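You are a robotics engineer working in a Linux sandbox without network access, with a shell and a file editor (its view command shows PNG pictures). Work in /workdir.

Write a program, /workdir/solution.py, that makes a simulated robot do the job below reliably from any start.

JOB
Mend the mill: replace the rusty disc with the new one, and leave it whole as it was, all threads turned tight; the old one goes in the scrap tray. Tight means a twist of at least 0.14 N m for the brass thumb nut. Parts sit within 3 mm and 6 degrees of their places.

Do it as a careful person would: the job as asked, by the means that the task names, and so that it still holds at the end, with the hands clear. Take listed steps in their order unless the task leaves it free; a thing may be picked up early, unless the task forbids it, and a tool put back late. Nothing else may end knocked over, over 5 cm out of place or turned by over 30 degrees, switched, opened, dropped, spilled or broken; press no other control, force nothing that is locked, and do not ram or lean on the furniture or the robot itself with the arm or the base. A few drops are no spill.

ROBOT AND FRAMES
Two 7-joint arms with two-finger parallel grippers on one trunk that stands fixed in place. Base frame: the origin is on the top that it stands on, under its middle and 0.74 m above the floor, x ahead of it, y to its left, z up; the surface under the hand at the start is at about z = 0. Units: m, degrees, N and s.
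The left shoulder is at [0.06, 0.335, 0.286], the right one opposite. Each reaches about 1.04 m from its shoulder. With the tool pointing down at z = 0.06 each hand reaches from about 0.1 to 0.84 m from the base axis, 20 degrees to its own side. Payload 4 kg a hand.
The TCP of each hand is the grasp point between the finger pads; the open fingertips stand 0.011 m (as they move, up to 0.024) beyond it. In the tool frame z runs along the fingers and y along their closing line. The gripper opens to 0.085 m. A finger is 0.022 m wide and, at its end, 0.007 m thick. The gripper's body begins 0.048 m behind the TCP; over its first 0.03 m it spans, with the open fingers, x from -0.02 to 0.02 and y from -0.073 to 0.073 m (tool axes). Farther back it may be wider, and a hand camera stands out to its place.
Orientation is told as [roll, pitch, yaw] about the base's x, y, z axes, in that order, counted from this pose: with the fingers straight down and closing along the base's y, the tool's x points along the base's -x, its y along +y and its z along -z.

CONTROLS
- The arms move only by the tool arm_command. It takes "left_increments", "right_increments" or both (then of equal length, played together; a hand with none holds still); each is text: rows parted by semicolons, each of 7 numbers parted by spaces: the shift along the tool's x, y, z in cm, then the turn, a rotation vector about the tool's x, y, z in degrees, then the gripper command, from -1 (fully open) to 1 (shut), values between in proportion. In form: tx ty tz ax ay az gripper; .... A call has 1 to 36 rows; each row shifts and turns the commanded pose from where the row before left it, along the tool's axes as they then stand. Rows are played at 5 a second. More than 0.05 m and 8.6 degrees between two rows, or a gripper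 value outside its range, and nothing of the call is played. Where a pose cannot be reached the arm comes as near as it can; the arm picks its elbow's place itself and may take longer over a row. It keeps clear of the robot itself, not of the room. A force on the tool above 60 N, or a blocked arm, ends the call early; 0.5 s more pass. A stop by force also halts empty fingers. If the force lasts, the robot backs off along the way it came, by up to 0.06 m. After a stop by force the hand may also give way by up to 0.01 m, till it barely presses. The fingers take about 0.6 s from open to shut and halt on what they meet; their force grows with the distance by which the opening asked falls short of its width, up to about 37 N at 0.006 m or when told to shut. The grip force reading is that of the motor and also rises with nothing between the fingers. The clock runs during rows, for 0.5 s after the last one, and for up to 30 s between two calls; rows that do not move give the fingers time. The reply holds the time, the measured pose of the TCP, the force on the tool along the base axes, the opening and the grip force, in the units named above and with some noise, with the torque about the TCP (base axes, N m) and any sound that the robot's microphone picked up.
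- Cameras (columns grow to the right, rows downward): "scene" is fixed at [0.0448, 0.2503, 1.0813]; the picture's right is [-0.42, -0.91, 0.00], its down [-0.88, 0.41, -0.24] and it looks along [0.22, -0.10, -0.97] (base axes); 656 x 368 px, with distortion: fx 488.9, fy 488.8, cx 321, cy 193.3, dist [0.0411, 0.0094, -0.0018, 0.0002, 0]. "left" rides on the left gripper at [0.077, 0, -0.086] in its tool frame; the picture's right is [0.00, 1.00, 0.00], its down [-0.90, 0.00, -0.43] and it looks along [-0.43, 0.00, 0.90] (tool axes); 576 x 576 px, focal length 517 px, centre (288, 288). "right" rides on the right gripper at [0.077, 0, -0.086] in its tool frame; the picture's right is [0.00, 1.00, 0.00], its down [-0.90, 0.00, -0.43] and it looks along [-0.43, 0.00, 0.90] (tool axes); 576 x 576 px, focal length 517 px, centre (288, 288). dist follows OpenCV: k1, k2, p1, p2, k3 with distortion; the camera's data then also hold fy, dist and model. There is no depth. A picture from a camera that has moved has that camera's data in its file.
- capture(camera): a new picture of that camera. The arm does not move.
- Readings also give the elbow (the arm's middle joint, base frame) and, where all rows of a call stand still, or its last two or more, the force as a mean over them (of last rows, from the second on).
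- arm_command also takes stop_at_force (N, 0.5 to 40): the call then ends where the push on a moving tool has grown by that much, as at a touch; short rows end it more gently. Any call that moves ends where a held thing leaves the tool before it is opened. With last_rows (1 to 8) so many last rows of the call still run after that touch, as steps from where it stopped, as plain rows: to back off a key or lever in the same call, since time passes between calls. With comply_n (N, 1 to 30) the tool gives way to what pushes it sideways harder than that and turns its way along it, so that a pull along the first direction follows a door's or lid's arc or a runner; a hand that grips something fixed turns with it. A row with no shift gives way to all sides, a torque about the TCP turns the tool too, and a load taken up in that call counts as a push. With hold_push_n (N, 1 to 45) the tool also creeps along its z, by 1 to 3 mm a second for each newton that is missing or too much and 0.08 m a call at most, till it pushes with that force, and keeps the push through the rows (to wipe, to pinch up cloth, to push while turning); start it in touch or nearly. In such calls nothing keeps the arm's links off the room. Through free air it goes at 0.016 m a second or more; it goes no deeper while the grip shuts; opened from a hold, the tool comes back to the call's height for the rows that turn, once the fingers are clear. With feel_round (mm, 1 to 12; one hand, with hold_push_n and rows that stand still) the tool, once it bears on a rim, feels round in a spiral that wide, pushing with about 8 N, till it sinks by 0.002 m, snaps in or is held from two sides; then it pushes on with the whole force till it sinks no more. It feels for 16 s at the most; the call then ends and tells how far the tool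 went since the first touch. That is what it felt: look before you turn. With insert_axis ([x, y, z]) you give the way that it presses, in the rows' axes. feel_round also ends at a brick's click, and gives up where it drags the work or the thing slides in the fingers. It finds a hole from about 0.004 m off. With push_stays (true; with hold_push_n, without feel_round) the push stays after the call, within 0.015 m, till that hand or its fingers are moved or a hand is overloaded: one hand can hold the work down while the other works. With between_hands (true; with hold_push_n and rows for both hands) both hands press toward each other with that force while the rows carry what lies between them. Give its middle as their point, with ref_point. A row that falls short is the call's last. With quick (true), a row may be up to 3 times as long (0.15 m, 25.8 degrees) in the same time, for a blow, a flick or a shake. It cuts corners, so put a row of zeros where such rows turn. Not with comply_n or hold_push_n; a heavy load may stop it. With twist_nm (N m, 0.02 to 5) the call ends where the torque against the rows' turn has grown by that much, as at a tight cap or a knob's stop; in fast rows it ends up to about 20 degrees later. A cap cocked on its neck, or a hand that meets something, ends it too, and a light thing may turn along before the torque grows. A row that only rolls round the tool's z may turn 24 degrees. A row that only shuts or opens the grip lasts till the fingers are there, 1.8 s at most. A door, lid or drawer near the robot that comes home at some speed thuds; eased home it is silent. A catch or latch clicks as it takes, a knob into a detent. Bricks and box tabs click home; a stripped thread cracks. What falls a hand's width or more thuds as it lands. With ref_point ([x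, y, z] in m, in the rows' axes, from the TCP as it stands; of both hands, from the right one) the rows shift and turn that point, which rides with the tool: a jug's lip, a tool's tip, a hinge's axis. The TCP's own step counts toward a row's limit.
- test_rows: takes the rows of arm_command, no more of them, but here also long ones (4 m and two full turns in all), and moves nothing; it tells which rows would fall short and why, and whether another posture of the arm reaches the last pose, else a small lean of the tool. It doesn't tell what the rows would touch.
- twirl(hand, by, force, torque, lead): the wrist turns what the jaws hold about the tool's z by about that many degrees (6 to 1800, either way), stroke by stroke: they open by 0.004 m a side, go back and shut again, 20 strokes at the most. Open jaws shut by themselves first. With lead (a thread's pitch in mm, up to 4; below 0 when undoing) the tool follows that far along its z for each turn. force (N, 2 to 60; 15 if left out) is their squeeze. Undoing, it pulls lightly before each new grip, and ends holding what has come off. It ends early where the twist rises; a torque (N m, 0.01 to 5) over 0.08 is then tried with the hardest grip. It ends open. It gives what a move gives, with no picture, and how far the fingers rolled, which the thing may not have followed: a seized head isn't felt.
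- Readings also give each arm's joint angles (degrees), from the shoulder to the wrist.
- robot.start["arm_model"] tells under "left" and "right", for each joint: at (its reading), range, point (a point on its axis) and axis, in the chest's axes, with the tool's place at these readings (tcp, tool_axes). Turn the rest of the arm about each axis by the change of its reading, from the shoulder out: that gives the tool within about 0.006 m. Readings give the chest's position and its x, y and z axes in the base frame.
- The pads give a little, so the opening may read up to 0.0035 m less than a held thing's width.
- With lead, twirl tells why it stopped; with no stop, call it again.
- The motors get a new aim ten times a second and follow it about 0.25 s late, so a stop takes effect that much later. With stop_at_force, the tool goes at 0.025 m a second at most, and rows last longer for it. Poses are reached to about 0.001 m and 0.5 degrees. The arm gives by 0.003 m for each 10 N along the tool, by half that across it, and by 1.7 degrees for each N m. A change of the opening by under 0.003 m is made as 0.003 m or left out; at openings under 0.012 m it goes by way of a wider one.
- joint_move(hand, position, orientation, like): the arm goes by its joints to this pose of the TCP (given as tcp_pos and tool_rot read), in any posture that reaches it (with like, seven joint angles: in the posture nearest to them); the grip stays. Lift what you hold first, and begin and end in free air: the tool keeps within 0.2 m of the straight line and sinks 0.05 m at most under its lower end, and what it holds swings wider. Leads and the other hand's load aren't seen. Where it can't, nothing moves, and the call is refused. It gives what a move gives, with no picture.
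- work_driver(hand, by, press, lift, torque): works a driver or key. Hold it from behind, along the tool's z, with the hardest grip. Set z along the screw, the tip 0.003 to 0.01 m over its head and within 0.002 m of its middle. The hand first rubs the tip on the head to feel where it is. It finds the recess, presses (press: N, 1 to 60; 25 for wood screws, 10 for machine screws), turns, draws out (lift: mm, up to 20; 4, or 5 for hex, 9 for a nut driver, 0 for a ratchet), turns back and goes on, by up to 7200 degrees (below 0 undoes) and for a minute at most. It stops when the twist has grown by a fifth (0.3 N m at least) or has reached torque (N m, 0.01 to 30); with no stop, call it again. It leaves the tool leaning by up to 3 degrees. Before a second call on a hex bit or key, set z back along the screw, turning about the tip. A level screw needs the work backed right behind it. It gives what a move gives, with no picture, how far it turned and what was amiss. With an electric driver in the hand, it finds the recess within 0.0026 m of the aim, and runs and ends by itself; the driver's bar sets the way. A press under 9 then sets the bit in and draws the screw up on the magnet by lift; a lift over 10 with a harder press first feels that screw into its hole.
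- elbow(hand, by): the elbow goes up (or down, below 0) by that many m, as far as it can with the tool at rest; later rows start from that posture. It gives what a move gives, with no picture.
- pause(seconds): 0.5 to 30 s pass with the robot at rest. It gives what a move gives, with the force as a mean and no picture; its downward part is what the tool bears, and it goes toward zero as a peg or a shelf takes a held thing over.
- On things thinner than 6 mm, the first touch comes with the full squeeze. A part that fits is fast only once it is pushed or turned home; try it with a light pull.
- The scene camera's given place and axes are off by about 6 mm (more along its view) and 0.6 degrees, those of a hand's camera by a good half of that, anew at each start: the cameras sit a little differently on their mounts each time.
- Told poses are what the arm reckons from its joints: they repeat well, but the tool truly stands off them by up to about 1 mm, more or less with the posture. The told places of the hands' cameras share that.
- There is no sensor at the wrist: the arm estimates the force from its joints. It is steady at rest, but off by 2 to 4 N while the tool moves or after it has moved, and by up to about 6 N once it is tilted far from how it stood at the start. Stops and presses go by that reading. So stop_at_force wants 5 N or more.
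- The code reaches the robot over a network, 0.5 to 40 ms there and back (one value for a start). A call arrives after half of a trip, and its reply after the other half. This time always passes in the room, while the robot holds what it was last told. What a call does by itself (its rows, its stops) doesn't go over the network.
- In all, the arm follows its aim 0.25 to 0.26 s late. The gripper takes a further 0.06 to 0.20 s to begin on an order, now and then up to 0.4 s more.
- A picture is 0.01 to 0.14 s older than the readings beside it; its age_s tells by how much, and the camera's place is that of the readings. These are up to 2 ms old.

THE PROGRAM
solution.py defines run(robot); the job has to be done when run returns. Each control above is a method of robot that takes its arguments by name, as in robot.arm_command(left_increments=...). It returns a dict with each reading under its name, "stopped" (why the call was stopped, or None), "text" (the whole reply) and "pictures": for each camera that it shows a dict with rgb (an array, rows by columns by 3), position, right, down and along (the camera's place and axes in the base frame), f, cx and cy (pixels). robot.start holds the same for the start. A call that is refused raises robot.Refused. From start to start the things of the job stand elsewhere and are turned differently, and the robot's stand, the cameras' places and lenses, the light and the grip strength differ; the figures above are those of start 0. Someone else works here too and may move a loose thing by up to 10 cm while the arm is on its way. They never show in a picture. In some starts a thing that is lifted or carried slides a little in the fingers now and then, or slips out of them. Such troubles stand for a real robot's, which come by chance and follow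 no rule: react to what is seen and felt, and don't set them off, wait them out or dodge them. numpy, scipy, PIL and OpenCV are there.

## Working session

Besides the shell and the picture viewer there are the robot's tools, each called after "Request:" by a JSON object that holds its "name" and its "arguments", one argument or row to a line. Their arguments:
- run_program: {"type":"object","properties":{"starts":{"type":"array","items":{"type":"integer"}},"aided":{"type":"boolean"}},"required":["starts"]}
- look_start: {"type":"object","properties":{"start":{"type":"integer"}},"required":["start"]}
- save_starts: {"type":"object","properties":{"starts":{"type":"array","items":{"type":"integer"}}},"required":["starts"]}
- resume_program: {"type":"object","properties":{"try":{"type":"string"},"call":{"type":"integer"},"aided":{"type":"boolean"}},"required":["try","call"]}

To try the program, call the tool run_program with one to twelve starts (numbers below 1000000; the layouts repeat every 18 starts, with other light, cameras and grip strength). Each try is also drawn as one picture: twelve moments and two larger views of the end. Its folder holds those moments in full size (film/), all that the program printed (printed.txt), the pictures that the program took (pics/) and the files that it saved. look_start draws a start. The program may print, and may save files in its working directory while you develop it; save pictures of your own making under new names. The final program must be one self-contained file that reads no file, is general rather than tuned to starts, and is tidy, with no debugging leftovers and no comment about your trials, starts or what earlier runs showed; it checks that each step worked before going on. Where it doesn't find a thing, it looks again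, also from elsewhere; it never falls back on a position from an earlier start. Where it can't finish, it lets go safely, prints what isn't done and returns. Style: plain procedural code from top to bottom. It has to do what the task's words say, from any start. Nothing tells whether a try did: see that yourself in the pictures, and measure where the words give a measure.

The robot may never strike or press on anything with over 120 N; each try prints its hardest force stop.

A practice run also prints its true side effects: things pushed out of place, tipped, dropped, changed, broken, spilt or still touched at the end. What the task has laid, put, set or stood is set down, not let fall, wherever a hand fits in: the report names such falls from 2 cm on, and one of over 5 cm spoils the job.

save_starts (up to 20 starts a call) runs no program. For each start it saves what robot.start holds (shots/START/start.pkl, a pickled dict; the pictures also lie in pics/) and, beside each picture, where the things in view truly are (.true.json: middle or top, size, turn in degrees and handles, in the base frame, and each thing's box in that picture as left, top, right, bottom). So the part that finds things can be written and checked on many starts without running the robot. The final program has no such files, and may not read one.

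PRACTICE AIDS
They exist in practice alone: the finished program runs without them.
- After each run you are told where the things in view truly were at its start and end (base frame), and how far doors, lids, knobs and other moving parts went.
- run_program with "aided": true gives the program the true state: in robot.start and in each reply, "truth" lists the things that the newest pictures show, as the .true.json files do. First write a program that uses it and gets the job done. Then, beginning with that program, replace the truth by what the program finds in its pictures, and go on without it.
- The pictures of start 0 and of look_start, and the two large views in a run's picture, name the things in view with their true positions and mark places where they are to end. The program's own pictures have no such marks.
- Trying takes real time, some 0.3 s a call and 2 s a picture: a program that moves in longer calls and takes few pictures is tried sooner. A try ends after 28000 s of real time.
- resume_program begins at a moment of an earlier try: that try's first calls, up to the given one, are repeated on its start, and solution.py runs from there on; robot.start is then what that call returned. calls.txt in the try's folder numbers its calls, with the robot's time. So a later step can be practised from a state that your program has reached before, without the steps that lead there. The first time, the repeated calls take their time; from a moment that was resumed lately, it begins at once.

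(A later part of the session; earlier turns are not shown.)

```bash
cd /workdir && cat w/build.sh && wc -l w/s1.py w/s2.py w/s3.py w/dbg.py && cat w/s1.py
```

```text
#!/bin/bash
# build.sh [extra files...] : solution.py = program + extras
cd /workdir; cat w/s1.py w/s2.py w/s3.py "$@" > solution.py; python3 -c "import ast;ast.parse(open('solution.py').read())" && python3 -c "exec(open('solution.py').read())" && wc -l solution.py
  416 w/s1.py
  377 w/s2.py
  540 w/s3.py
   67 w/dbg.py
 1400 total
"""Mend the food mill: swap its rusty disc for the new one and screw it together again.

Poses are 4 x 4 matrices in the base frame. A part's own frame has its origin at the
foot of its bore and z up the bore; the crank's x points to its knob.
"""
import cv2
import numpy as np
from scipy.spatial import cKDTree
from scipy.spatial.transform import Rotation

MM = 0.001
_, LEFT, UP = np.eye(3)
RANDOM = np.random.default_rng(0)
TABLE_GRID = np.dstack(np.meshgrid(np.arange(-0.1, 1.1, 0.01), np.arange(-0.7, 0.8, 0.01), [0.0]))

# What is known so far: the robot, its last reply and where the things are.
STATE = {}


class Trouble(Exception):
    """A step did not work out, but can be tried again."""


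class Stuck(Exception):
    """The job cannot be finished."""


# ---------------------------------------------------------------- poses

def pose_of(position=(0, 0, 0), turn=(0, 0, 0)):
    """Pose (or stack of poses) from a position and a rotation vector in degrees."""
    position, turn = np.broadcast_arrays(np.asarray(position, float), np.asarray(turn, float))
    pose = np.zeros(position.shape[:-1] + (4, 4))
    pose[..., :3, :3] = Rotation.from_rotvec(turn.reshape(-1, 3), degrees=True).as_matrix().reshape(
        pose[..., :3, :3].shape)
    pose[..., :3, 3] = position
    pose[..., 3, 3] = 1
    return pose


def standing(place, z=0.0, yaw=0.0):
    return pose_of([place[0], place[1], z], [0, 0, yaw])


def nudged(pose, shift=(0, 0, 0), turn=(0, 0, 0)):
    """The pose shifted along, and turned about, the base axes through its own origin."""
    change = pose_of(shift, turn)
    result = change @ pose
    result[..., :3, 3] = pose[..., :3, 3] + change[..., :3, 3]
    return result


def outward(pose, points):
    return points @ np.swapaxes(pose[..., :3, :3], -1, -2) + pose[..., None, :3, 3]


def inward(pose, points):
    return (points - pose[..., None, :3, 3]) @ pose[..., :3, :3]


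def heading(vector):
    return np.degrees(np.arctan2(vector[..., 1], vector[..., 0]))


def towards(angle):
    return np.array([np.cos(np.radians(angle)), np.sin(np.radians(angle)), 0.0])


def wrapped(angle, middle=0.0):
    return middle + (angle - middle + 180) % 360 - 180


def tilt_of(pose):
    return np.degrees(np.arccos(np.clip(pose[..., 2, 2], -1, 1)))


def apart(a, b):
    """Level distance between two poses."""
    return np.linalg.norm(a[:2, 3] - b[:2, 3])


# ---------------------------------------------------------------- shapes, in mm
# An edge point is a row: place, direction, radius. With a radius it stands for the side
# of a round rod, wherever the camera sees that side.

def ring(z, radius, count, x=0.0):
    a = np.linspace(0, 2 * np.pi, count, endpoint=False)
    return np.column_stack([x + radius * np.cos(a), radius * np.sin(a), z + 0 * a,
                            -np.sin(a), np.cos(a), 0 * a, 0 * a])


def path(corners, count, radius=0.0):
    corners = np.array(corners, float)
    return np.array([[*(a + t * (b - a)), *((b - a) / np.linalg.norm(b - a)), r]
                     for a, b in zip(corners, corners[1:])
                     for t in np.linspace(0.12, 0.88, count) for r in sorted({-radius, radius})])


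def oblong(z, x, y, count):
    return path([(x, y, z), (-x, y, z), (-x, -y, z), (x, -y, z), (x, y, z)], count)


def upright_rod(low, high, radius, count, x=0.0):
    return path([(x, 0, low), (x, 0, high)], count, radius)


def shape(grain, edges, colours, solids=(), bulk=()):
    """grain: the coarsest useful resolution. solids: upright cylinders (x, low, high, radius)."""
    skin = [ring(z, r, int(r) + 8, x) for x, low, high, r in solids
            for z in np.linspace(low, high, int(high - low) // 6 + 2)]
    return {'grain': grain * MM,
            'edges': np.vstack(edges) * [MM, MM, MM, 1, 1, 1, MM],
            'colours': {name: np.vstack(rows)[:, :3] * MM for name, rows in colours.items()},
            'solids': np.array(solids).reshape(-1, 4) * MM,
            'skin': np.vstack([*skin, *bulk, *edges])[:, :3] * MM}


def disc_shape(colour):
    return shape(6, [ring(2.7, 52.5, 60), ring(0, 52.5, 16), ring(50, 7.55, 20), ring(50, 4.65, 16),
                     ring(0, 4.65, 8), upright_rod(5, 48, 8.8, 5)],
                 {colour: [ring(2, 47, 12), ring(2, 26, 6), upright_rod(10, 50, 0, 3)]},
                 [(0, 0, 2.7, 52.5), (0, 2.7, 50, 8.8)], [ring(2.7, r, r) for r in (20, 31, 42)])


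BLADE = np.array([[*(49.46 * towards(a)[:2]), z]
                  for a, z in zip(np.linspace(100, 260, 7), np.linspace(4.1, 22.4, 7))])
ARM = [(13, 0, 29.3), (43, 0, 29.3), (62.3, 0, 52)]
HANDLE = [(-106, 0, 97), (-176, 0, 97)]
SHAPES = {
    'mill': shape(6, [ring(105.1, 91.2, 80), ring(104.1, 84, 80)], {'steel': [ring(104.6, 87, 24)]},
                  bulk=[ring(z, r, 70) for z, r in ((53, 55), (63, 62), (73, 68), (83, 74), (93, 79))]
                  + [ring(z, 3, 4) for z in range(58, 119, 5)] + [ring(97, 12, 8, -170)]
                  + [path(HANDLE, 8) + [0, y, 8, 0, 0, 0, 0] for y in (-9, 9)]
                  + [ring(z, 100, 40) for z in (5, 25)]),
    'handle': shape(4, [path([(-x, 0, 97), (-x - 12, 0, 97)], 4, r)
                        for x, r in ((93, 3.6), (117, 10.6), (129, 11), (141, 11.3), (153, 11.7))],
                    {'brown': [path(HANDLE, 6)]}),
    'nut': shape(2.5, [ring(18, 14.9, 40), ring(18, 4.2, 16), ring(4.6, 14.9, 28), ring(0, 8.8, 24),
                       ring(0, 4.4, 16), upright_rod(4.6, 18, 15, 3)],
                 {'brass': [ring(17, 11, 8), ring(5, 11, 8)]}, [(0, 4.6, 18, 14.9), (0, 0, 4.6, 8.8)]),
    'crank': shape(5, [path(BLADE, 8), *[path([c * [0.35, 0.35, 1], c], 8) for c in BLADE[::6]],
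                       ring(52, 12.7, 28), ring(52, 4.9, 18), ring(0, 12.7, 12), upright_rod(22, 50, 13, 4),
                       path(ARM, 4, 3), ring(86.2, 8, 14, 62.3), ring(77, 12, 14, 62.3),
                       upright_rod(66, 77, 12, 2, 62.3)],
                   {'red': [ring(66, 7, 4, 62.3), ring(79, 7, 4, 62.3)],
                    'steel': [BLADE * [0.8, 0.8, 1], np.array([[0, 0, 25], [0, 0, 45]])]},
                   [(0, 0, 52, 12.7), (62.3, 66, 77, 12), (62.3, 56, 86.2, 8)],
                   [path(BLADE * [k, k, 1], 3) for k in (0.5, 0.75)]),
    'old disc': disc_shape('rust'),
    'new disc': disc_shape('steel'),
    'rest': shape(5, [oblong(10.2, 55, 50, 14), ring(60, 7, 16), upright_rod(15, 58, 8, 4)],
                  {'wood': [oblong(10, 46, 41, 4)]}, [(0, 10, 60, 7)], [oblong(10, 30, 28, 6)]),
    'tray': shape(7, [oblong(21, 80, 80, 14)], {'blue': [oblong(10, 70, 70, 5)]},
                  bulk=[oblong(22, 76, 76, 20), oblong(4, 25, 25, 3)]),
}

# Colours as ranges of log(red / green) and log(blue / green), counted from the table's.
COLOURS = {'brass': ((-0.3, -3.0), (0.3, -0.15)), 'red': ((0.5, 0.1), (3.0, 0.7)),
           'rust': ((0.15, -0.15), (0.55, 0.4)), 'steel': ((-0.3, 0.25), (-0.05, 0.62)),
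           'wood': ((0.025, 0.05), (0.12, 0.17)), 'blue': ((-0.8, 0.72), (-0.33, 1.3)),
           'brown': ((0.03, 0.08), (0.35, 0.42))}


def fingertip(opening):
    """How far the fingertips stand beyond the TCP."""
    return np.interp(opening, [0.04, 0.06, 0.085], [0.0237, 0.0205, 0.011])


def hand_boxes(opening):
    """The hand as boxes (low corner, high corner) in the tool frame: pads, fingers, body, camera."""
    y, z = opening / 2, fingertip(opening)
    finger = np.array([[(-0.011, y, z - 0.04), (0.011, y + 0.008, z)],
                       [(-0.014, y + 0.004, z - 0.06), (0.014, y + 0.02, z - 0.019)],
                       [(-0.02, y, -0.078), (0.02, min(y + 0.04, 0.073), z - 0.045)]])
    boxes = [np.sort(box * [1, side, 1], axis=0) for box in finger for side in (1, -1)]
    return np.array(boxes + [[(-0.04, -0.055, -0.3), (0.04, 0.055, -0.078)],
                             [(0.04, -0.025, -0.13), (0.105, 0.025, -0.07)]])


def box_corners(boxes):
    return np.stack([boxes[:, [i, j, k], [0, 1, 2]] for i in (0, 1) for j in (0, 1) for k in (0, 1)], 1)


# ---------------------------------------------------------------- pictures

def make_view(camera, picture):
    """A picture made ready for measuring: undistorted, with its colours and the fingers masked."""
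    rgb, f = np.ascontiguousarray(picture['rgb']), picture['f']
    lens = np.array([[f, 0, picture['cx']], [0, f, picture['cy']], [0, 0, 1.0]])
    if picture.get('dist') is not None:
        true_lens = lens.copy()
        true_lens[1, 1] = picture.get('fy', f)
        rgb = cv2.undistort(rgb, true_lens, np.array(picture['dist'], float), None, lens)
    told = pose_of(picture['position'])
    told[:3, :3] = Rotation.from_matrix(
        np.column_stack([picture['right'], picture['down'], picture['along']])).as_matrix()
    view = {'camera': camera, 'told': told, 'f': f, 'middle': lens[:2, 2] - 0.5, 'maps': {},
            'image': cv2.GaussianBlur(rgb.astype(np.float32), (0, 0), 0.7),
            'free': np.pad(np.ones(np.subtract(rgb.shape[:2], 6), np.float32), 3)}

    logs = np.log(cv2.GaussianBlur(view['image'], (0, 0), 0.8) + 4)
    tint = logs[..., [0, 2]] - logs[..., [1]]
    table = cv2.inRange(tint, (0.0, -0.6), (0.3, -0.3)) > 0
    if table.mean() > 0.2 or (table.any() and camera not in STATE['table tint']):
        STATE['table tint'][camera] = np.median(tint[table], axis=0)
    view['tint'] = (tint - STATE['table tint'].get(camera, (0.15, -0.44))).astype(np.float32)

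    if camera != 'scene':
        for corners in box_corners(hand_boxes(opening_of(camera))[:6]):
            blank_out(view, outward(tool_pose(camera), corners))
    return view


def blank_out(view, points):
    """Marks the part of the picture that a body with these points covers as unusable."""
    hull = cv2.convexHull(np.int32(project(view, points)))
    cv2.fillConvexPoly(view['free'], hull, 0)
    cv2.polylines(view['free'], [hull], True, 0, 5)


def camera_pose(view):
    return view['told'] @ STATE['mount'][view['camera']]


def project(view, points):
    seen = inward(camera_pose(view), points)
    return seen[..., :2] / np.maximum(seen[..., 2:], 0.01) * view['f'] + view['middle']


def sample(image, pixels):
    """Values of an image at an array (rows, columns, 2) of pixels."""
    return cv2.remap(image, pixels.astype(np.float32), None, cv2.INTER_LINEAR)


def hidden(points, eye, solids):
    """Which points lie behind one of the solids; points and eye are in the solids' frame."""
    sight = eye - points
    rise = np.where(abs(sight[..., 2]) < 1e-9, 1e-9, sight[..., 2])
    run = (sight[..., :2] ** 2).sum(-1) + 1e-12
    covered = np.zeros(points.shape[:-1], bool)
    for x, low, high, radius in solids:
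        a, b = (low + 0.4 * MM - points[..., 2]) / rise, (high - 0.4 * MM - points[..., 2]) / rise
        first, last = np.maximum(np.minimum(a, b), 0), np.minimum(np.maximum(a, b), 1)
        offset = points[..., :2] - [x, 0]
        nearest = np.clip(-(offset * sight[..., :2]).sum(-1) / run, first, last)
        miss = ((offset + nearest[..., None] * sight[..., :2]) ** 2).sum(-1)
        covered |= (first < last) & (miss < (radius - 0.4 * MM) ** 2)
    return covered


def outline(view, name, poses):
    """A thing's edge points at each pose: places, pixels, normals, and which of them show."""
    edges = SHAPES[name]['edges']
    eye = inward(poses, camera_pose(view)[None, :3, 3])
    along, radius = edges[:, 3:6], edges[:, 6:]
    out = eye - edges[:, :3]
    out -= (out * along).sum(-1, keepdims=True) * along
    distance = np.linalg.norm(out, axis=-1, keepdims=True) + 1e-9
    near = np.minimum(abs(radius) / distance, 1)
    local = edges[:, :3] + (radius * np.sqrt(1 - near ** 2) * np.cross(along, out)
                            + abs(radius) * near * out) / distance
    points = outward(poses, local)
    pixels = project(view, points)
    step = project(view, outward(poses, local + 0.1 * MM * along)) - pixels
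    normals = step[..., ::-1] * [1, -1] / (np.linalg.norm(step, axis=-1, keepdims=True) + 1e-9)
    facing = (near[..., 0] < 0.7) & ~hidden(local, eye, SHAPES[name]['solids'])
    return points, pixels, normals, facing & (sample(view['free'], pixels) > 0.9), facing


def coarse_maps(view, name, shrink):
    """A smaller picture's edge directions (as doubled angles) and its masks of a thing's colours."""
    if (name, shrink) not in view['maps']:
        def small(image):
            return cv2.resize(image, None, fx=1 / shrink, fy=1 / shrink, interpolation=cv2.INTER_AREA)
        masks = {colour: small(view['free'] * (cv2.inRange(view['tint'], *COLOURS[colour]) > 0))
                 for colour in SHAPES[name]['colours']}
        layers = np.dstack([small(view['image']), *(40 * mask for mask in masks.values())])
        dx, dy = (cv2.Sobel(layers, -1, *order) / 8 for order in ((1, 0), (0, 1)))
        size = np.sqrt((dx ** 2 + dy ** 2).sum(-1, keepdims=True)) + 1e-6
        angles = np.dstack([(dx ** 2 - dy ** 2).sum(-1), (2 * dx * dy).sum(-1)]) / (size * (size + 4))
        view['maps'][name, shrink] = cv2.GaussianBlur(angles, (0, 0), 0.6), masks
    return view['maps'][name, shrink]


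def colour_match(view, name, poses, shrink=1):
    """How much of a thing, at each pose, shows its own colours; what is not in view counts a third."""
    shares = []
    for colour, mask in coarse_maps(view, name, shrink)[1].items():
        pixels = project(view, outward(poses, SHAPES[name]['colours'][colour]))
        unseen = 1 - sample(view['free'], pixels)
        shares.append((sample(mask, (pixels + 0.5) / shrink - 0.5) + unseen / 3).mean(-1))
    return np.mean(shares, axis=0)


def likeness(views, name, poses, grain):
    """How well each pose explains the views, judged at a resolution of `grain` metres."""
    total = np.zeros(len(poses))
    for view in views:
        distance = np.median(np.linalg.norm(poses[:, :3, 3] - camera_pose(view)[:3, 3], axis=1))
        shrink = 2 ** int(np.clip(np.round(np.log2(0.7 * grain * view['f'] / distance)), 0, 4))
        for start in range(0, len(poses), 1000):
            some = poses[start:start + 1000]
            _, pixels, n, shown, facing = outline(view, name, some)
            angles = sample(coarse_maps(view, name, shrink)[0], (pixels + 0.5) / shrink - 0.5)
            agree = angles[..., 0] * (n[..., 0] ** 2 - n[..., 1] ** 2) + 2 * angles[..., 1] * n.prod(-1)
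            total[start:start + 1000] += ((agree * shown).sum(1) / facing.sum(1).clip(20)
                                          + 0.5 * colour_match(view, name, some, shrink))
    return total / len(views)


def edge_offsets(view, pixels, normals, reach):
    """For each point the way along its normal to the best edge within reach, and whether there is one."""
    steps = np.arange(-reach - 1, reach + 1.1, 0.5)
    line = pixels[:, None] + steps[:, None] * normals[:, None]
    aside = normals[:, None, ::-1] * [1, -1]
    strips = [sample(view['image'], line + k * aside) for k in (-1, 0, 1)]
    profile = np.mean(strips, axis=0)
    across = np.linalg.norm(profile[:, 2:] - profile[:, :-2], axis=2)
    lengthwise = np.linalg.norm(strips[2] - strips[0], axis=2)[:, 2:-2] / 2
    before, here, after = across[:, :-2], across[:, 1:-1], across[:, 2:]
    peaks = (here >= before) & (here > after) & (here > 2.5) & (here > 2 * lengthwise)
    merit = peaks * np.minimum(here, 20) * np.exp(-(steps[2:-2] / reach) ** 2)
    best = np.arange(len(pixels)), merit.argmax(1)
    fine = (before - after)[best] / np.minimum((before - 2 * here + after)[best], -1e-6) / 4
    return steps[2:-2][best[1]] + fine.clip(-0.25, 0.25), merit[best] > 0


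def edge_equations(view, name, pose, reach):
    """Weighted equations that move a thing's edge points onto the edges seen, and how many fit."""
    points, pixels, normals, shown, _ = (a[0] for a in outline(view, name, pose[None]))
    offsets, found = edge_offsets(view, pixels, normals, reach)
    use = shown & found
    pull = np.column_stack([((project(view, points + 1e-5 * axis) - pixels) * normals).sum(1) / 1e-5
                            for axis in np.eye(3)])
    weight = use / np.sqrt(1 + (4 * offsets / reach) ** 2) / max(1.5, reach)
    return points, pull * weight[:, None], offsets * weight, (use & (abs(offsets) < 0.9)).sum(), shown.sum()


def by_pose(points, pull, origin):
    """The equations' coefficients for a shift (m) and a turn (degrees) about the origin."""
    return np.hstack([pull, np.radians(np.cross(points - origin, pull))])


def refine(views, name, pose, slack, reaches=(6, 4, 3, 2, 1.5)):
    """Fits a pose to the edges. slack: how far each of its six freedoms may be off (m, degrees).

    Returns the pose and the share of the thing's visible edge points that lie on edges.
    """
    slack, moved = np.array(slack, float), np.zeros(6)
    for reach in (*reaches, reaches[-1]):
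        parts = [edge_equations(view, name, pose, reach) for view in views]
        rows = np.vstack([by_pose(p[0], p[1], pose[:3, 3]) for p in parts]) * slack
        step = np.linalg.solve(rows.T @ rows + np.eye(6), rows.T @ np.hstack([p[2] for p in parts]) - moved)
        moved += step
        pose = nudged(pose, *np.split(step * slack, 2))
    return pose, sum(p[3] for p in parts) / max(sum(p[4] for p in parts), 30)


def best_of(fits):
    return max(fits, key=lambda fit: fit[1])


def search(views, name, poses, slack):
    """The best fit that can be grown from the given trial poses, and its quality (0 to 1)."""
    grain = SHAPES[name]['grain']
    match = np.concatenate([np.mean([colour_match(view, name, some) for view in views], axis=0)
                            for some in np.array_split(poses, len(poses) // 20000 + 1)])
    order = np.argsort(-match)[:30000]
    poses = poses[order[match[order] > 0.36]]
    if not len(poses):
        return None, 0.0
    swing = np.degrees(1 / np.linalg.norm(SHAPES[name]['skin'], axis=1).max())
    for size in grain * np.array([1, 1, 0.7, 0.5, 0.35, 0.25]):
        best = poses[np.argsort(-likeness(views, name, poses, size))[:40]]
        spread = np.minimum(size * np.repeat([0.5, 0.7 * swing], 3), slack)
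        jitter = RANDOM.normal(size=(20, len(best), 6)) * spread
        jitter[0] = 0
        poses = nudged(best, jitter[..., :3], jitter[..., 3:]).reshape(-1, 4, 4)
    pose, quality = best_of(refine(views, name, pose, slack) for pose in best[:40:8])
    coloured = np.mean([colour_match(view, name, pose[None]) for view in views]) > 0.36
    return pose, quality * coloured


def calibrate(views, trials):
    """Finds how a hand's camera truly sits from views of the mill's rim at different wrist rolls.

    trials are trial poses of the mill. Tells whether the views agree in the end.
    """
    camera = views[0]['camera']
    seen = [search([view], 'mill', trials, [0.005, 0.005, 0.005, 0, 0, 0])[0] for view in views]
    if any(pose is None for pose in seen):
        return False
    rows = np.vstack([np.hstack([np.eye(3, 2), -view['told'][:3, :3]]) for view in views])
    first = np.linalg.lstsq(rows, np.hstack([pose[:3, 3] for pose in seen]), rcond=None)[0]
    mill, STATE['mount'][camera] = standing(first), pose_of(first[2:])

    slack = np.array([0.01, 0.01, 0.004, 0.004, 0.005, 0.4, 0.4, 0.4])
    moved = np.zeros(8)
    for reach in (7, 5, 3, 2, 2, 1.5, 1.5):
        rows, wanted, good, shown = [], [], 0, 0
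        for view in views:
            points, pull, offsets, fitting, count = edge_equations(view, 'mill', mill, reach)
            own = camera_pose(view)
            rows.append(np.hstack([pull[:, :2], -by_pose(inward(own, points), pull @ own[:3, :3], 0)]))
            wanted.append(offsets)
            good, shown = good + fitting, shown + count
        rows = np.vstack(rows) * slack
        step = np.linalg.solve(rows.T @ rows + np.eye(8), rows.T @ np.hstack(wanted) - moved)
        moved += step
        step *= slack
        mill = nudged(mill, [*step[:2], 0])
        STATE['mount'][camera] = STATE['mount'][camera] @ pose_of(step[2:5], step[5:])
    agreed = good > 0.65 * max(shown, 100)
    if not agreed:
        STATE['mount'][camera] = np.eye(4)
    return agreed
```

```bash
cd /workdir && cat w/s2.py
```

```text
# ---------------------------------------------------------------- arms

DOWN = pose_of(turn=(0, 180, 0))
SIDE = {'left': 1, 'right': -1}
OPEN, WIDE = 0.042, 0.085
UPPER_ARM, FOREARM, WRIST_TO_TCP = 0.42, 0.314, 0.31

# The round piece by which a part is gripped: its width, the height of the grip point on
# the part's axis, and how far the fingertips reach past that point.
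HOLDS = {'nut': (0.030, 0.0113, 0.006), 'crank': (0.0254, 0.042, 0.0107),
         'old disc': (0.0176, 0.04, 0.0137), 'new disc': (0.0176, 0.04, 0.0137)}


def opening_of(hand):
    return STATE['reply'][f'{hand}_grip_width']


def tool_pose(hand):
    turn = Rotation.from_euler('xyz', STATE['reply'][f'{hand}_tool_rot'], degrees=True)
    return pose_of(STATE['reply'][f'{hand}_tcp_pos'], turn.as_rotvec(degrees=True)) @ DOWN


def load_of(hand):
    """The name of the part in this hand, if there is one."""
    return STATE['load']['name'] if STATE['load'].get('hand') == hand else None


def wrist_of(hand, tools):
    """From the shoulder to the wrist."""
    return tools[..., :3, 3] - WRIST_TO_TCP * tools[..., :3, 2] - STATE['shoulder'][hand]


def posture(hand, tools):
    """The angles that put the tool at these poses with the elbow straight up.

    They are the arm's swing, the bends of shoulder and elbow, and the wrist's twist, bend and roll.
    """
    def corner(a, b, opposite):
        return np.degrees(np.arccos(np.clip((a ** 2 + b ** 2 - opposite ** 2) / (2 * a * b), -1, 1)))

    wrist = wrist_of(hand, tools)
    span, swing = np.linalg.norm(wrist, axis=-1), heading(wrist)
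    shoulder = np.degrees(np.arccos(wrist[..., 2] / span)) - corner(UPPER_ARM, span, FOREARM)
    elbow = 180 - corner(UPPER_ARM, FOREARM, span)
    forearm = pose_of(turn=swing[..., None] * UP) @ pose_of(turn=(shoulder + elbow)[..., None] * LEFT)
    rest = np.swapaxes(forearm, -1, -2) @ tools
    return np.array([swing, shoulder, elbow, heading(rest[..., :3, 2]), tilt_of(rest), heading(rest[..., 2, :3])])


def route(hand, start, goal):
    """25 poses that the tool passes when the joints turn evenly from the start to the goal."""
    swing, shoulder, elbow, twist, bend, roll = np.linspace(posture(hand, start), posture(hand, goal), 25).T
    tools = pose_of(STATE['shoulder'][hand])
    for angle, axis, length in ((swing, UP, 0), (shoulder, LEFT, UPPER_ARM), (elbow, LEFT, FOREARM),
                                (twist, UP, 0), (bend, LEFT, WRIST_TO_TCP), (180 - roll, UP, 0)):
        tools = tools @ pose_of(turn=np.outer(angle, axis)) @ pose_of(length * UP)
    return tools


def pointing_down(hand, position, roll):
    """The upright tool at a position, with the wrist rolled that far from the middle of its range."""
    yaw = heading(position - STATE['shoulder'][hand]) - 180 + roll
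    return pose_of(position, yaw * UP) @ DOWN


def way(hand, goals, pace):
    """Poses on straight lines from the hand's aim through the goals, one for each row."""
    poses = [STATE['aim'][hand]]
    for goal in goals:
        shift = (goal - poses[-1])[:3, 3]
        turn = Rotation.from_matrix(goal[:3, :3] @ poses[-1][:3, :3].T).as_rotvec(degrees=True)
        count = int(max(np.linalg.norm(shift) / pace, np.linalg.norm(turn) / 8.4)) + 1
        shares = np.arange(1, count + 1)[:, None] / count
        poses += list(nudged(poses[-1], shares * shift, shares * turn))
    return poses[1:]


def rows_for(hand, poses):
    """The rows that lead through the poses, and the aim that they end at."""
    aim, rows = STATE['aim'][hand], []
    for pose in poses:
        step = np.linalg.inv(aim) @ pose
        shift = np.round(100 * step[:3, 3], 2)
        turn = np.round(Rotation.from_matrix(step[:3, :3]).as_rotvec(degrees=True), 1)
        aim = aim @ pose_of(shift / 100, turn)
        rows.append(' '.join(f'{v:.3f}' for v in (*shift, *turn, 1 - 2 * STATE['jaws'][hand] / WIDE)))
    return rows, aim


def in_reach(hand, goals):
    """Asks the robot whether the hand can go down to each of the goals in turn."""
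    poses = [STATE['aim'][hand]]
    for goal in goals:
        poses += [*route(hand, poses[-1], raised(goal, 0.18))[6::6], goal, raised(goal, 0.18)]
    try:
        reply = STATE['robot'].test_rows(**{f'{hand}_increments': ';'.join(rows_for(hand, poses[1:])[0])})
    except STATE['robot'].Refused:
        return False
    return 'every row is in reach' in reply['text']


def follow(hand, reply, aim):
    """Takes in the reply to a move and tells whether nothing stopped the hand. Notices a lost load."""
    STATE['reply'] = reply
    STATE['aim'][hand] = tool_pose(hand) if reply['stopped'] else aim
    name = load_of(hand)
    if name:
        STATE['at'][name] = tool_pose(hand) @ STATE['load']['held']
        if opening_of(hand) < HOLDS[name][0] - 0.005 or 'left the tool' in (reply['stopped'] or ''):
            STATE['load'] = {}
            raise Trouble(f'the {name} slipped out of the fingers')
    return not reply['stopped']


def play(hand, poses, **guard):
    """Moves through the poses and tells whether nothing stopped the hand."""
    for first in range(0, len(poses), 36):
        rows, aim = rows_for(hand, poses[first:first + 36])
        if not follow(hand, STATE['robot'].arm_command(**{f'{hand}_increments': ';'.join(rows)}, **guard), aim):
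            return False
    return True


def set_jaws(hand, opening):
    if opening != STATE['jaws'][hand]:
        STATE['jaws'][hand] = opening
        play(hand, [STATE['aim'][hand]])


def move(hand, goal, pace=0.03, **guard):
    """Moves straight to the goal and comes to rest there; tells whether nothing stopped the hand."""
    return play(hand, [*way(hand, [goal], pace), goal], **guard)


def check_arrival(hand, goal, unhindered):
    """How far the tool is off the goal, provided that it got there at all."""
    miss = (tool_pose(hand) - goal)[:3, 3]
    askew = Rotation.from_matrix(tool_pose(hand)[:3, :3].T @ goal[:3, :3]).magnitude()
    if not unhindered or np.linalg.norm(miss) > 0.012 or np.degrees(askew) > 6:
        STATE['aim'][hand] = tool_pose(hand)
        STATE['missed'][hand].append(goal)
        raise Trouble(f'the {hand} hand was held up on its way')
    return miss


def arrive(hand, goal, pace=0.03, within=0.003, **guard):
    """Moves straight to the goal and makes sure that the tool is there."""
    miss = check_arrival(hand, goal, move(hand, goal, pace, **guard))
    for _ in range(3):
        if np.linalg.norm(miss) > within:
            STATE['aim'][hand] = nudged(STATE['aim'][hand], 0.7 * miss)
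            miss = check_arrival(hand, goal, move(hand, goal))


def swing_to(hand, goal):
    """Goes to the goal by the joints, which keeps the elbow up and so clear of walls and the other arm."""
    side = SIDE[hand]
    joints = np.insert(posture(hand, goal), 2, 0) * [-side, 1, side, 1, side, 1, -side]
    turn = Rotation.from_matrix((goal @ DOWN)[:3, :3]).as_euler('xyz', degrees=True)
    try:
        reply = STATE['robot'].joint_move(hand=hand, position=goal[:3, 3].tolist(), orientation=turn.tolist(),
                                          like=joints.tolist())
    except STATE['robot'].Refused:
        arrive(hand, goal)
    else:
        check_arrival(hand, goal, follow(hand, reply, goal))


def creep(hand, goal, within=0.003):
    """Goes to the goal slowly enough to stop at a touch."""
    arrive(hand, goal, 0.005, within, stop_at_force=10)


def raised(pose, level):
    return nudged(pose, UP * max(0.0, level - pose[2, 3]))


def backed_off(tools, distance):
    return tools @ pose_of([0, 0, -distance])


def bare_table():
    """Which cells of the table's grid have been seen bare."""
    return cv2.medianBlur(np.uint8(STATE['bare']), 5)


def obstacles(without=None):
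    """Points on all known things, and on mounds that stand for whatever else is not bare table."""
    skins = {name: outward(pose, SHAPES[name]['skin']) for name, pose in STATE['at'].items()}
    depth = 0.01 * cv2.distanceTransform(1 - bare_table(), cv2.DIST_L2, 5) - 0.01
    mounds = (TABLE_GRID + np.minimum(1.8 * depth, 0.28)[..., None] * UP)[::2, ::2].reshape(-1, 3)
    mounds = mounds[mounds[:, 2] > 0.01]
    for skin in skins.values():
        mounds = mounds[cKDTree(skin[:, :2]).query(mounds[:, :2], distance_upper_bound=0.04)[0] > 0.04]
    return np.vstack([mounds, *(skin for name, skin in skins.items() if name != without)])


def safe_level(hand, poses):
    """The height of the TCP at which the hand and its load pass over everything along these poses."""
    def cells(points):
        return tuple(np.moveaxis(np.int32(100 * points[..., :2] + 150).clip(0, 299), -1, 0))

    name = load_of(hand)
    body = box_corners(hand_boxes(opening_of(hand))).reshape(-1, 3) + [0, 0, 0.018]
    if name:
        body = np.vstack([body, outward(STATE['load']['held'], SHAPES[name]['skin'])])
    swept, points, skyline = outward(poses, body), obstacles(without=name), np.full((300, 300), 0.05)
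    np.maximum.at(skyline, cells(points), points[:, 2])
    skyline = cv2.dilate(skyline, cv2.getStructuringElement(cv2.MORPH_ELLIPSE, (11, 11)))
    return (skyline[cells(swept)] - swept[..., 2] + poses[:, 2:3, 3]).max() + 0.012


def cross_over(hand, goal):
    """Takes the hand to, or over, the goal, passing above everything on the way."""
    poses = route(hand, STATE['aim'][hand], goal)
    level = safe_level(hand, poses)
    if STATE['aim'][hand][2, 3] < level - 0.002:
        creep(hand, raised(STATE['aim'][hand], level))
    poses[-1] = raised(goal, level)
    poses[:, 2, 3] = np.linspace(STATE['aim'][hand][2, 3], poses[-1, 2, 3], len(poses))
    # In short legs the joints keep the tool near that level.
    lean, length = np.linalg.norm((poses[-1] - poses[0])[:3, 2:], axis=0)
    for leg in np.array_split(poses, int(max(length / 0.25, lean / 0.5)) + 1):
        swing_to(hand, leg[-1])


def other(hand):
    return 'left' if hand == 'right' else 'right'


def parking(hand, work):
    """A place to park a hand clear of the work places, and how much room that leaves.

    It lies no farther out than the shoulder or the things on the table: beyond may be a wall.
    """
    shoulder, side = STATE['shoulder'][hand], SIDE[hand]
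    limit = max([side * shoulder[1], *(side * STATE['at'][name][1, 3] + 0.1 for name in STATE['sure'])])
    spots = np.array([shoulder * [1, 1, 0] + 0.3 * towards(side * angle) + 0.38 * UP for angle in range(0, 76, 15)])
    spots = spots[side * spots[:, 1] <= limit]
    room = np.minimum(cKDTree(np.reshape(work, (-1, 3))[:, :2]).query(spots[:, :2])[0], 0.28)
    return spots[room.argmax()], room.max()


def park(hand, work):
    spot = parking(hand, work)[0]
    if np.linalg.norm(spot - STATE['aim'][hand][:3, 3]) > 0.02:
        cross_over(hand, pointing_down(hand, spot, 0))


def make_room(hand, work):
    """Gets the other hand out of this one's way."""
    if STATE['working'] != hand or apart(STATE['aim'][other(hand)], pose_of(work)) < 0.26:
        park(other(hand), work)
    STATE['working'] = hand


def hindrance(hand, work):
    """What speaks against working there with this hand: a change of hands, and the other one in the way."""
    return 0.5 * (hand != STATE['working']) + excess(0.26, parking(other(hand), work)[1], 0.03)


# ---------------------------------------------------------------- choosing how to grip

NO_GO = 1000.0


def excess(value, limit, unit):
    return (np.maximum(value - limit, 0) / unit) ** 2


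def strain(hand, tools):
    """How awkward each tool pose is for the arm; NO_GO and more where it is out of reach."""
    _, shoulder, _, twist, bend, roll = posture(hand, tools)
    span, lean = np.linalg.norm(wrist_of(hand, tools), axis=-1), 180 - tilt_of(tools)
    tips = outward(tools, np.array([[0, 0, 0], [0.105, 0, -0.1], [0, 0, -0.2]]))
    posts = np.min([np.linalg.norm((tips - post)[..., :2], axis=-1).min(-1)
                    for post in (np.zeros(3), *STATE['shoulder'].values())], axis=0)
    beyond = ((span < 0.248) | (span > 0.728) | (abs(twist) > 100) | (bend > 115) | (abs(roll) > 165)
              | (lean > 66) | (posts < 0.09))
    like_missed = sum(np.linalg.norm((tools - goal) * [1, 1, 1, 3], axis=(-2, -1)) < 0.45
                      for goal in STATE['missed'][hand])
    return (excess(0.3, span, 0.045) + excess(span, 0.66, 0.04) + excess(-5, shoulder, 3.5)
            + excess(abs(twist), 45, 25) + excess(12, bend, 4) + excess(bend, 95, 12)
            + excess(abs(roll), 110, 30) + abs(roll) / 400 + excess(0.17, posts, 0.03) + excess(lean, 0, 30)
            + 3 * like_missed + NO_GO * beyond)


def crowding(tools, points):
    """How near the open hand comes to the points and the table on its way in; NO_GO where it touches."""
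    boxes = hand_boxes(OPEN)
    boxes[-2:] += np.array([[-0.005], [0.005]])
    gaps = outward(tools, box_corners(boxes).reshape(-1, 3))[..., 2].min(1)
    points = points[cKDTree(tools[:, :3, 3]).query(points)[0] < 0.2]
    for first in range(0, len(tools) if len(points) else 0, 200):
        some = slice(first, first + 200)
        x, y, z = np.moveaxis(inward(tools[some], points).astype(np.float32), -1, 0)
        for low, high in boxes.astype(np.float32):
            gap = np.max([low[0] - x, x - high[0], low[1] - y, y - high[1], z - high[2]], axis=0)
            gaps[some] = np.minimum(gaps[some], gap.min(1))
    return excess(0.005, gaps, 0.0015) + NO_GO * (gaps < 0.001)


def grips_of(name):
    """Tool poses in a part's frame that hold it by its round piece, and how unsure each one is."""
    _, height, bite = HOLDS[name]
    spins = np.arange(-180, 180, 15) if name == 'crank' else [0]
    leans = np.arange(-180, 180, 7.5) if name == 'nut' else np.arange(-90, 91, 7.5)
    spin, lean, aside, short = (a.ravel() for a in np.meshgrid(spins, leans, [0, -0.004, 0.004], [0, 0.003]))
    shift = np.column_stack([aside, 0 * aside, bite - short - fingertip(OPEN)])
    grips = (pose_of(height * UP, np.outer(spin, UP)) @ pose_of(turn=np.outer(lean, LEFT))
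             @ DOWN @ pose_of(shift))
    return grips, abs(spin) / 60 + np.minimum(abs(lean) / 12, 2.5) + abs(aside) / 0.004 + short / 0.002


def twins(name, pose):
    """The poses in which a part looks the same as in this one."""
    return pose @ pose_of(turn=np.outer([0] if name == 'crank' else np.arange(0, 360, 15), UP))


def places(name, base):
    """The poses in which a part can be set down on a base or on the table, and how unwelcome each is."""
    if base != 'table':
        yaws = [STATE['crank yaw']] if (name, base) == ('crank', 'mill') else np.arange(0, 360, 15)
        return STATE['at'][base] @ pose_of(SEATS[name][base] * UP, np.outer(yaws, UP)), np.zeros(len(yaws))
    skin, spots = SHAPES[name]['skin'], TABLE_GRID[::4, ::4].reshape(-1, 3)
    room = np.minimum(0.01 * cv2.distanceTransform(bare_table(), cv2.DIST_L2, 5)[::4, ::4].ravel(),
                      cKDTree(obstacles(without=name)[:, :2]).query(spots[:, :2])[0])
    room -= np.linalg.norm(skin[:, :2], axis=1).max()
    dislike = (np.linalg.norm((spots - STATE['at'][name][:3, 3])[:, :2], axis=1) / 0.15
               + excess(0.09, room, 0.02) + NO_GO * (room < 0.025))
    tilts = [0, 90, -90, 180] if name == 'nut' else [0]
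    spot, yaw, tilt = (a.ravel() for a in np.meshgrid(np.argsort(dislike)[:16], np.arange(0, 360, 30), tilts))
    poses = pose_of(spots[spot], np.outer(yaw, UP)) @ pose_of(turn=np.outer(tilt, LEFT))
    poses[:, 2, 3] -= outward(poses, skin)[..., 2].min(1)
    return poses, dislike[spot] + abs(tilt) / 2


def easiest(hand, poses, dislike, grips, points):
    """For each grip the pose of the part that suits the hand best, and what that costs."""
    tools = poses[None] @ grips[:, None]
    costs = strain(hand, tools) + dislike + NO_GO * (strain(hand, backed_off(tools, 0.08)) >= NO_GO)
    order = np.argsort(costs, axis=1)[:, :48]
    rows = np.arange(len(grips))[:, None]
    tools, costs = tools[rows, order], costs[rows, order]
    if (costs < NO_GO).any():
        costs[costs < NO_GO] += crowding(tools[costs < NO_GO], points)
    return poses[order[rows[:, 0], costs.argmin(1)]], costs.min(1)


def refuge(name, base):
    """Where a part can be put down to be gripped anew on its way to the base."""
    return 'table' if name != 'crank' else 'rest' if base == 'mill' else 'mill'


def plan_move(name, base):
    """Chooses a hand and a grip that get the part to the base, or else to a stop on the way there."""
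    stops = {refuge(name, base): 20.0, base: 0.0}
    plans = []
    for hand in SIDE:
        grips, doubts = grips_of(name)
        starts, costs = easiest(hand, twins(name, STATE['at'][name]), 0.0, grips, obstacles())
        able = costs < NO_GO
        starts, grips, costs = starts[able], grips[able], (costs + doubts)[able]
        for stop, detour in stops.items() if able.any() else ():
            ends, more = easiest(hand, *places(name, stop), grips, obstacles(without=name))
            total = costs + more + detour
            plans += [(total[i] + hindrance(hand, [starts[i, :3, 3], ends[i, :3, 3]]),
                       hand, stop, starts[i], ends[i], grips[i]) for i in np.argsort(total)[:12]]
    for total, hand, stop, start, end, grip in sorted(plans, key=lambda plan: plan[0]):
        if total < NO_GO:
            make_room(hand, start[:3, 3])
            if in_reach(hand, [start @ grip, end @ grip]):
                STATE['at'][name] = start
                return hand, grip, stop
    raise Trouble(f'the fingers cannot get at the {name}')
```

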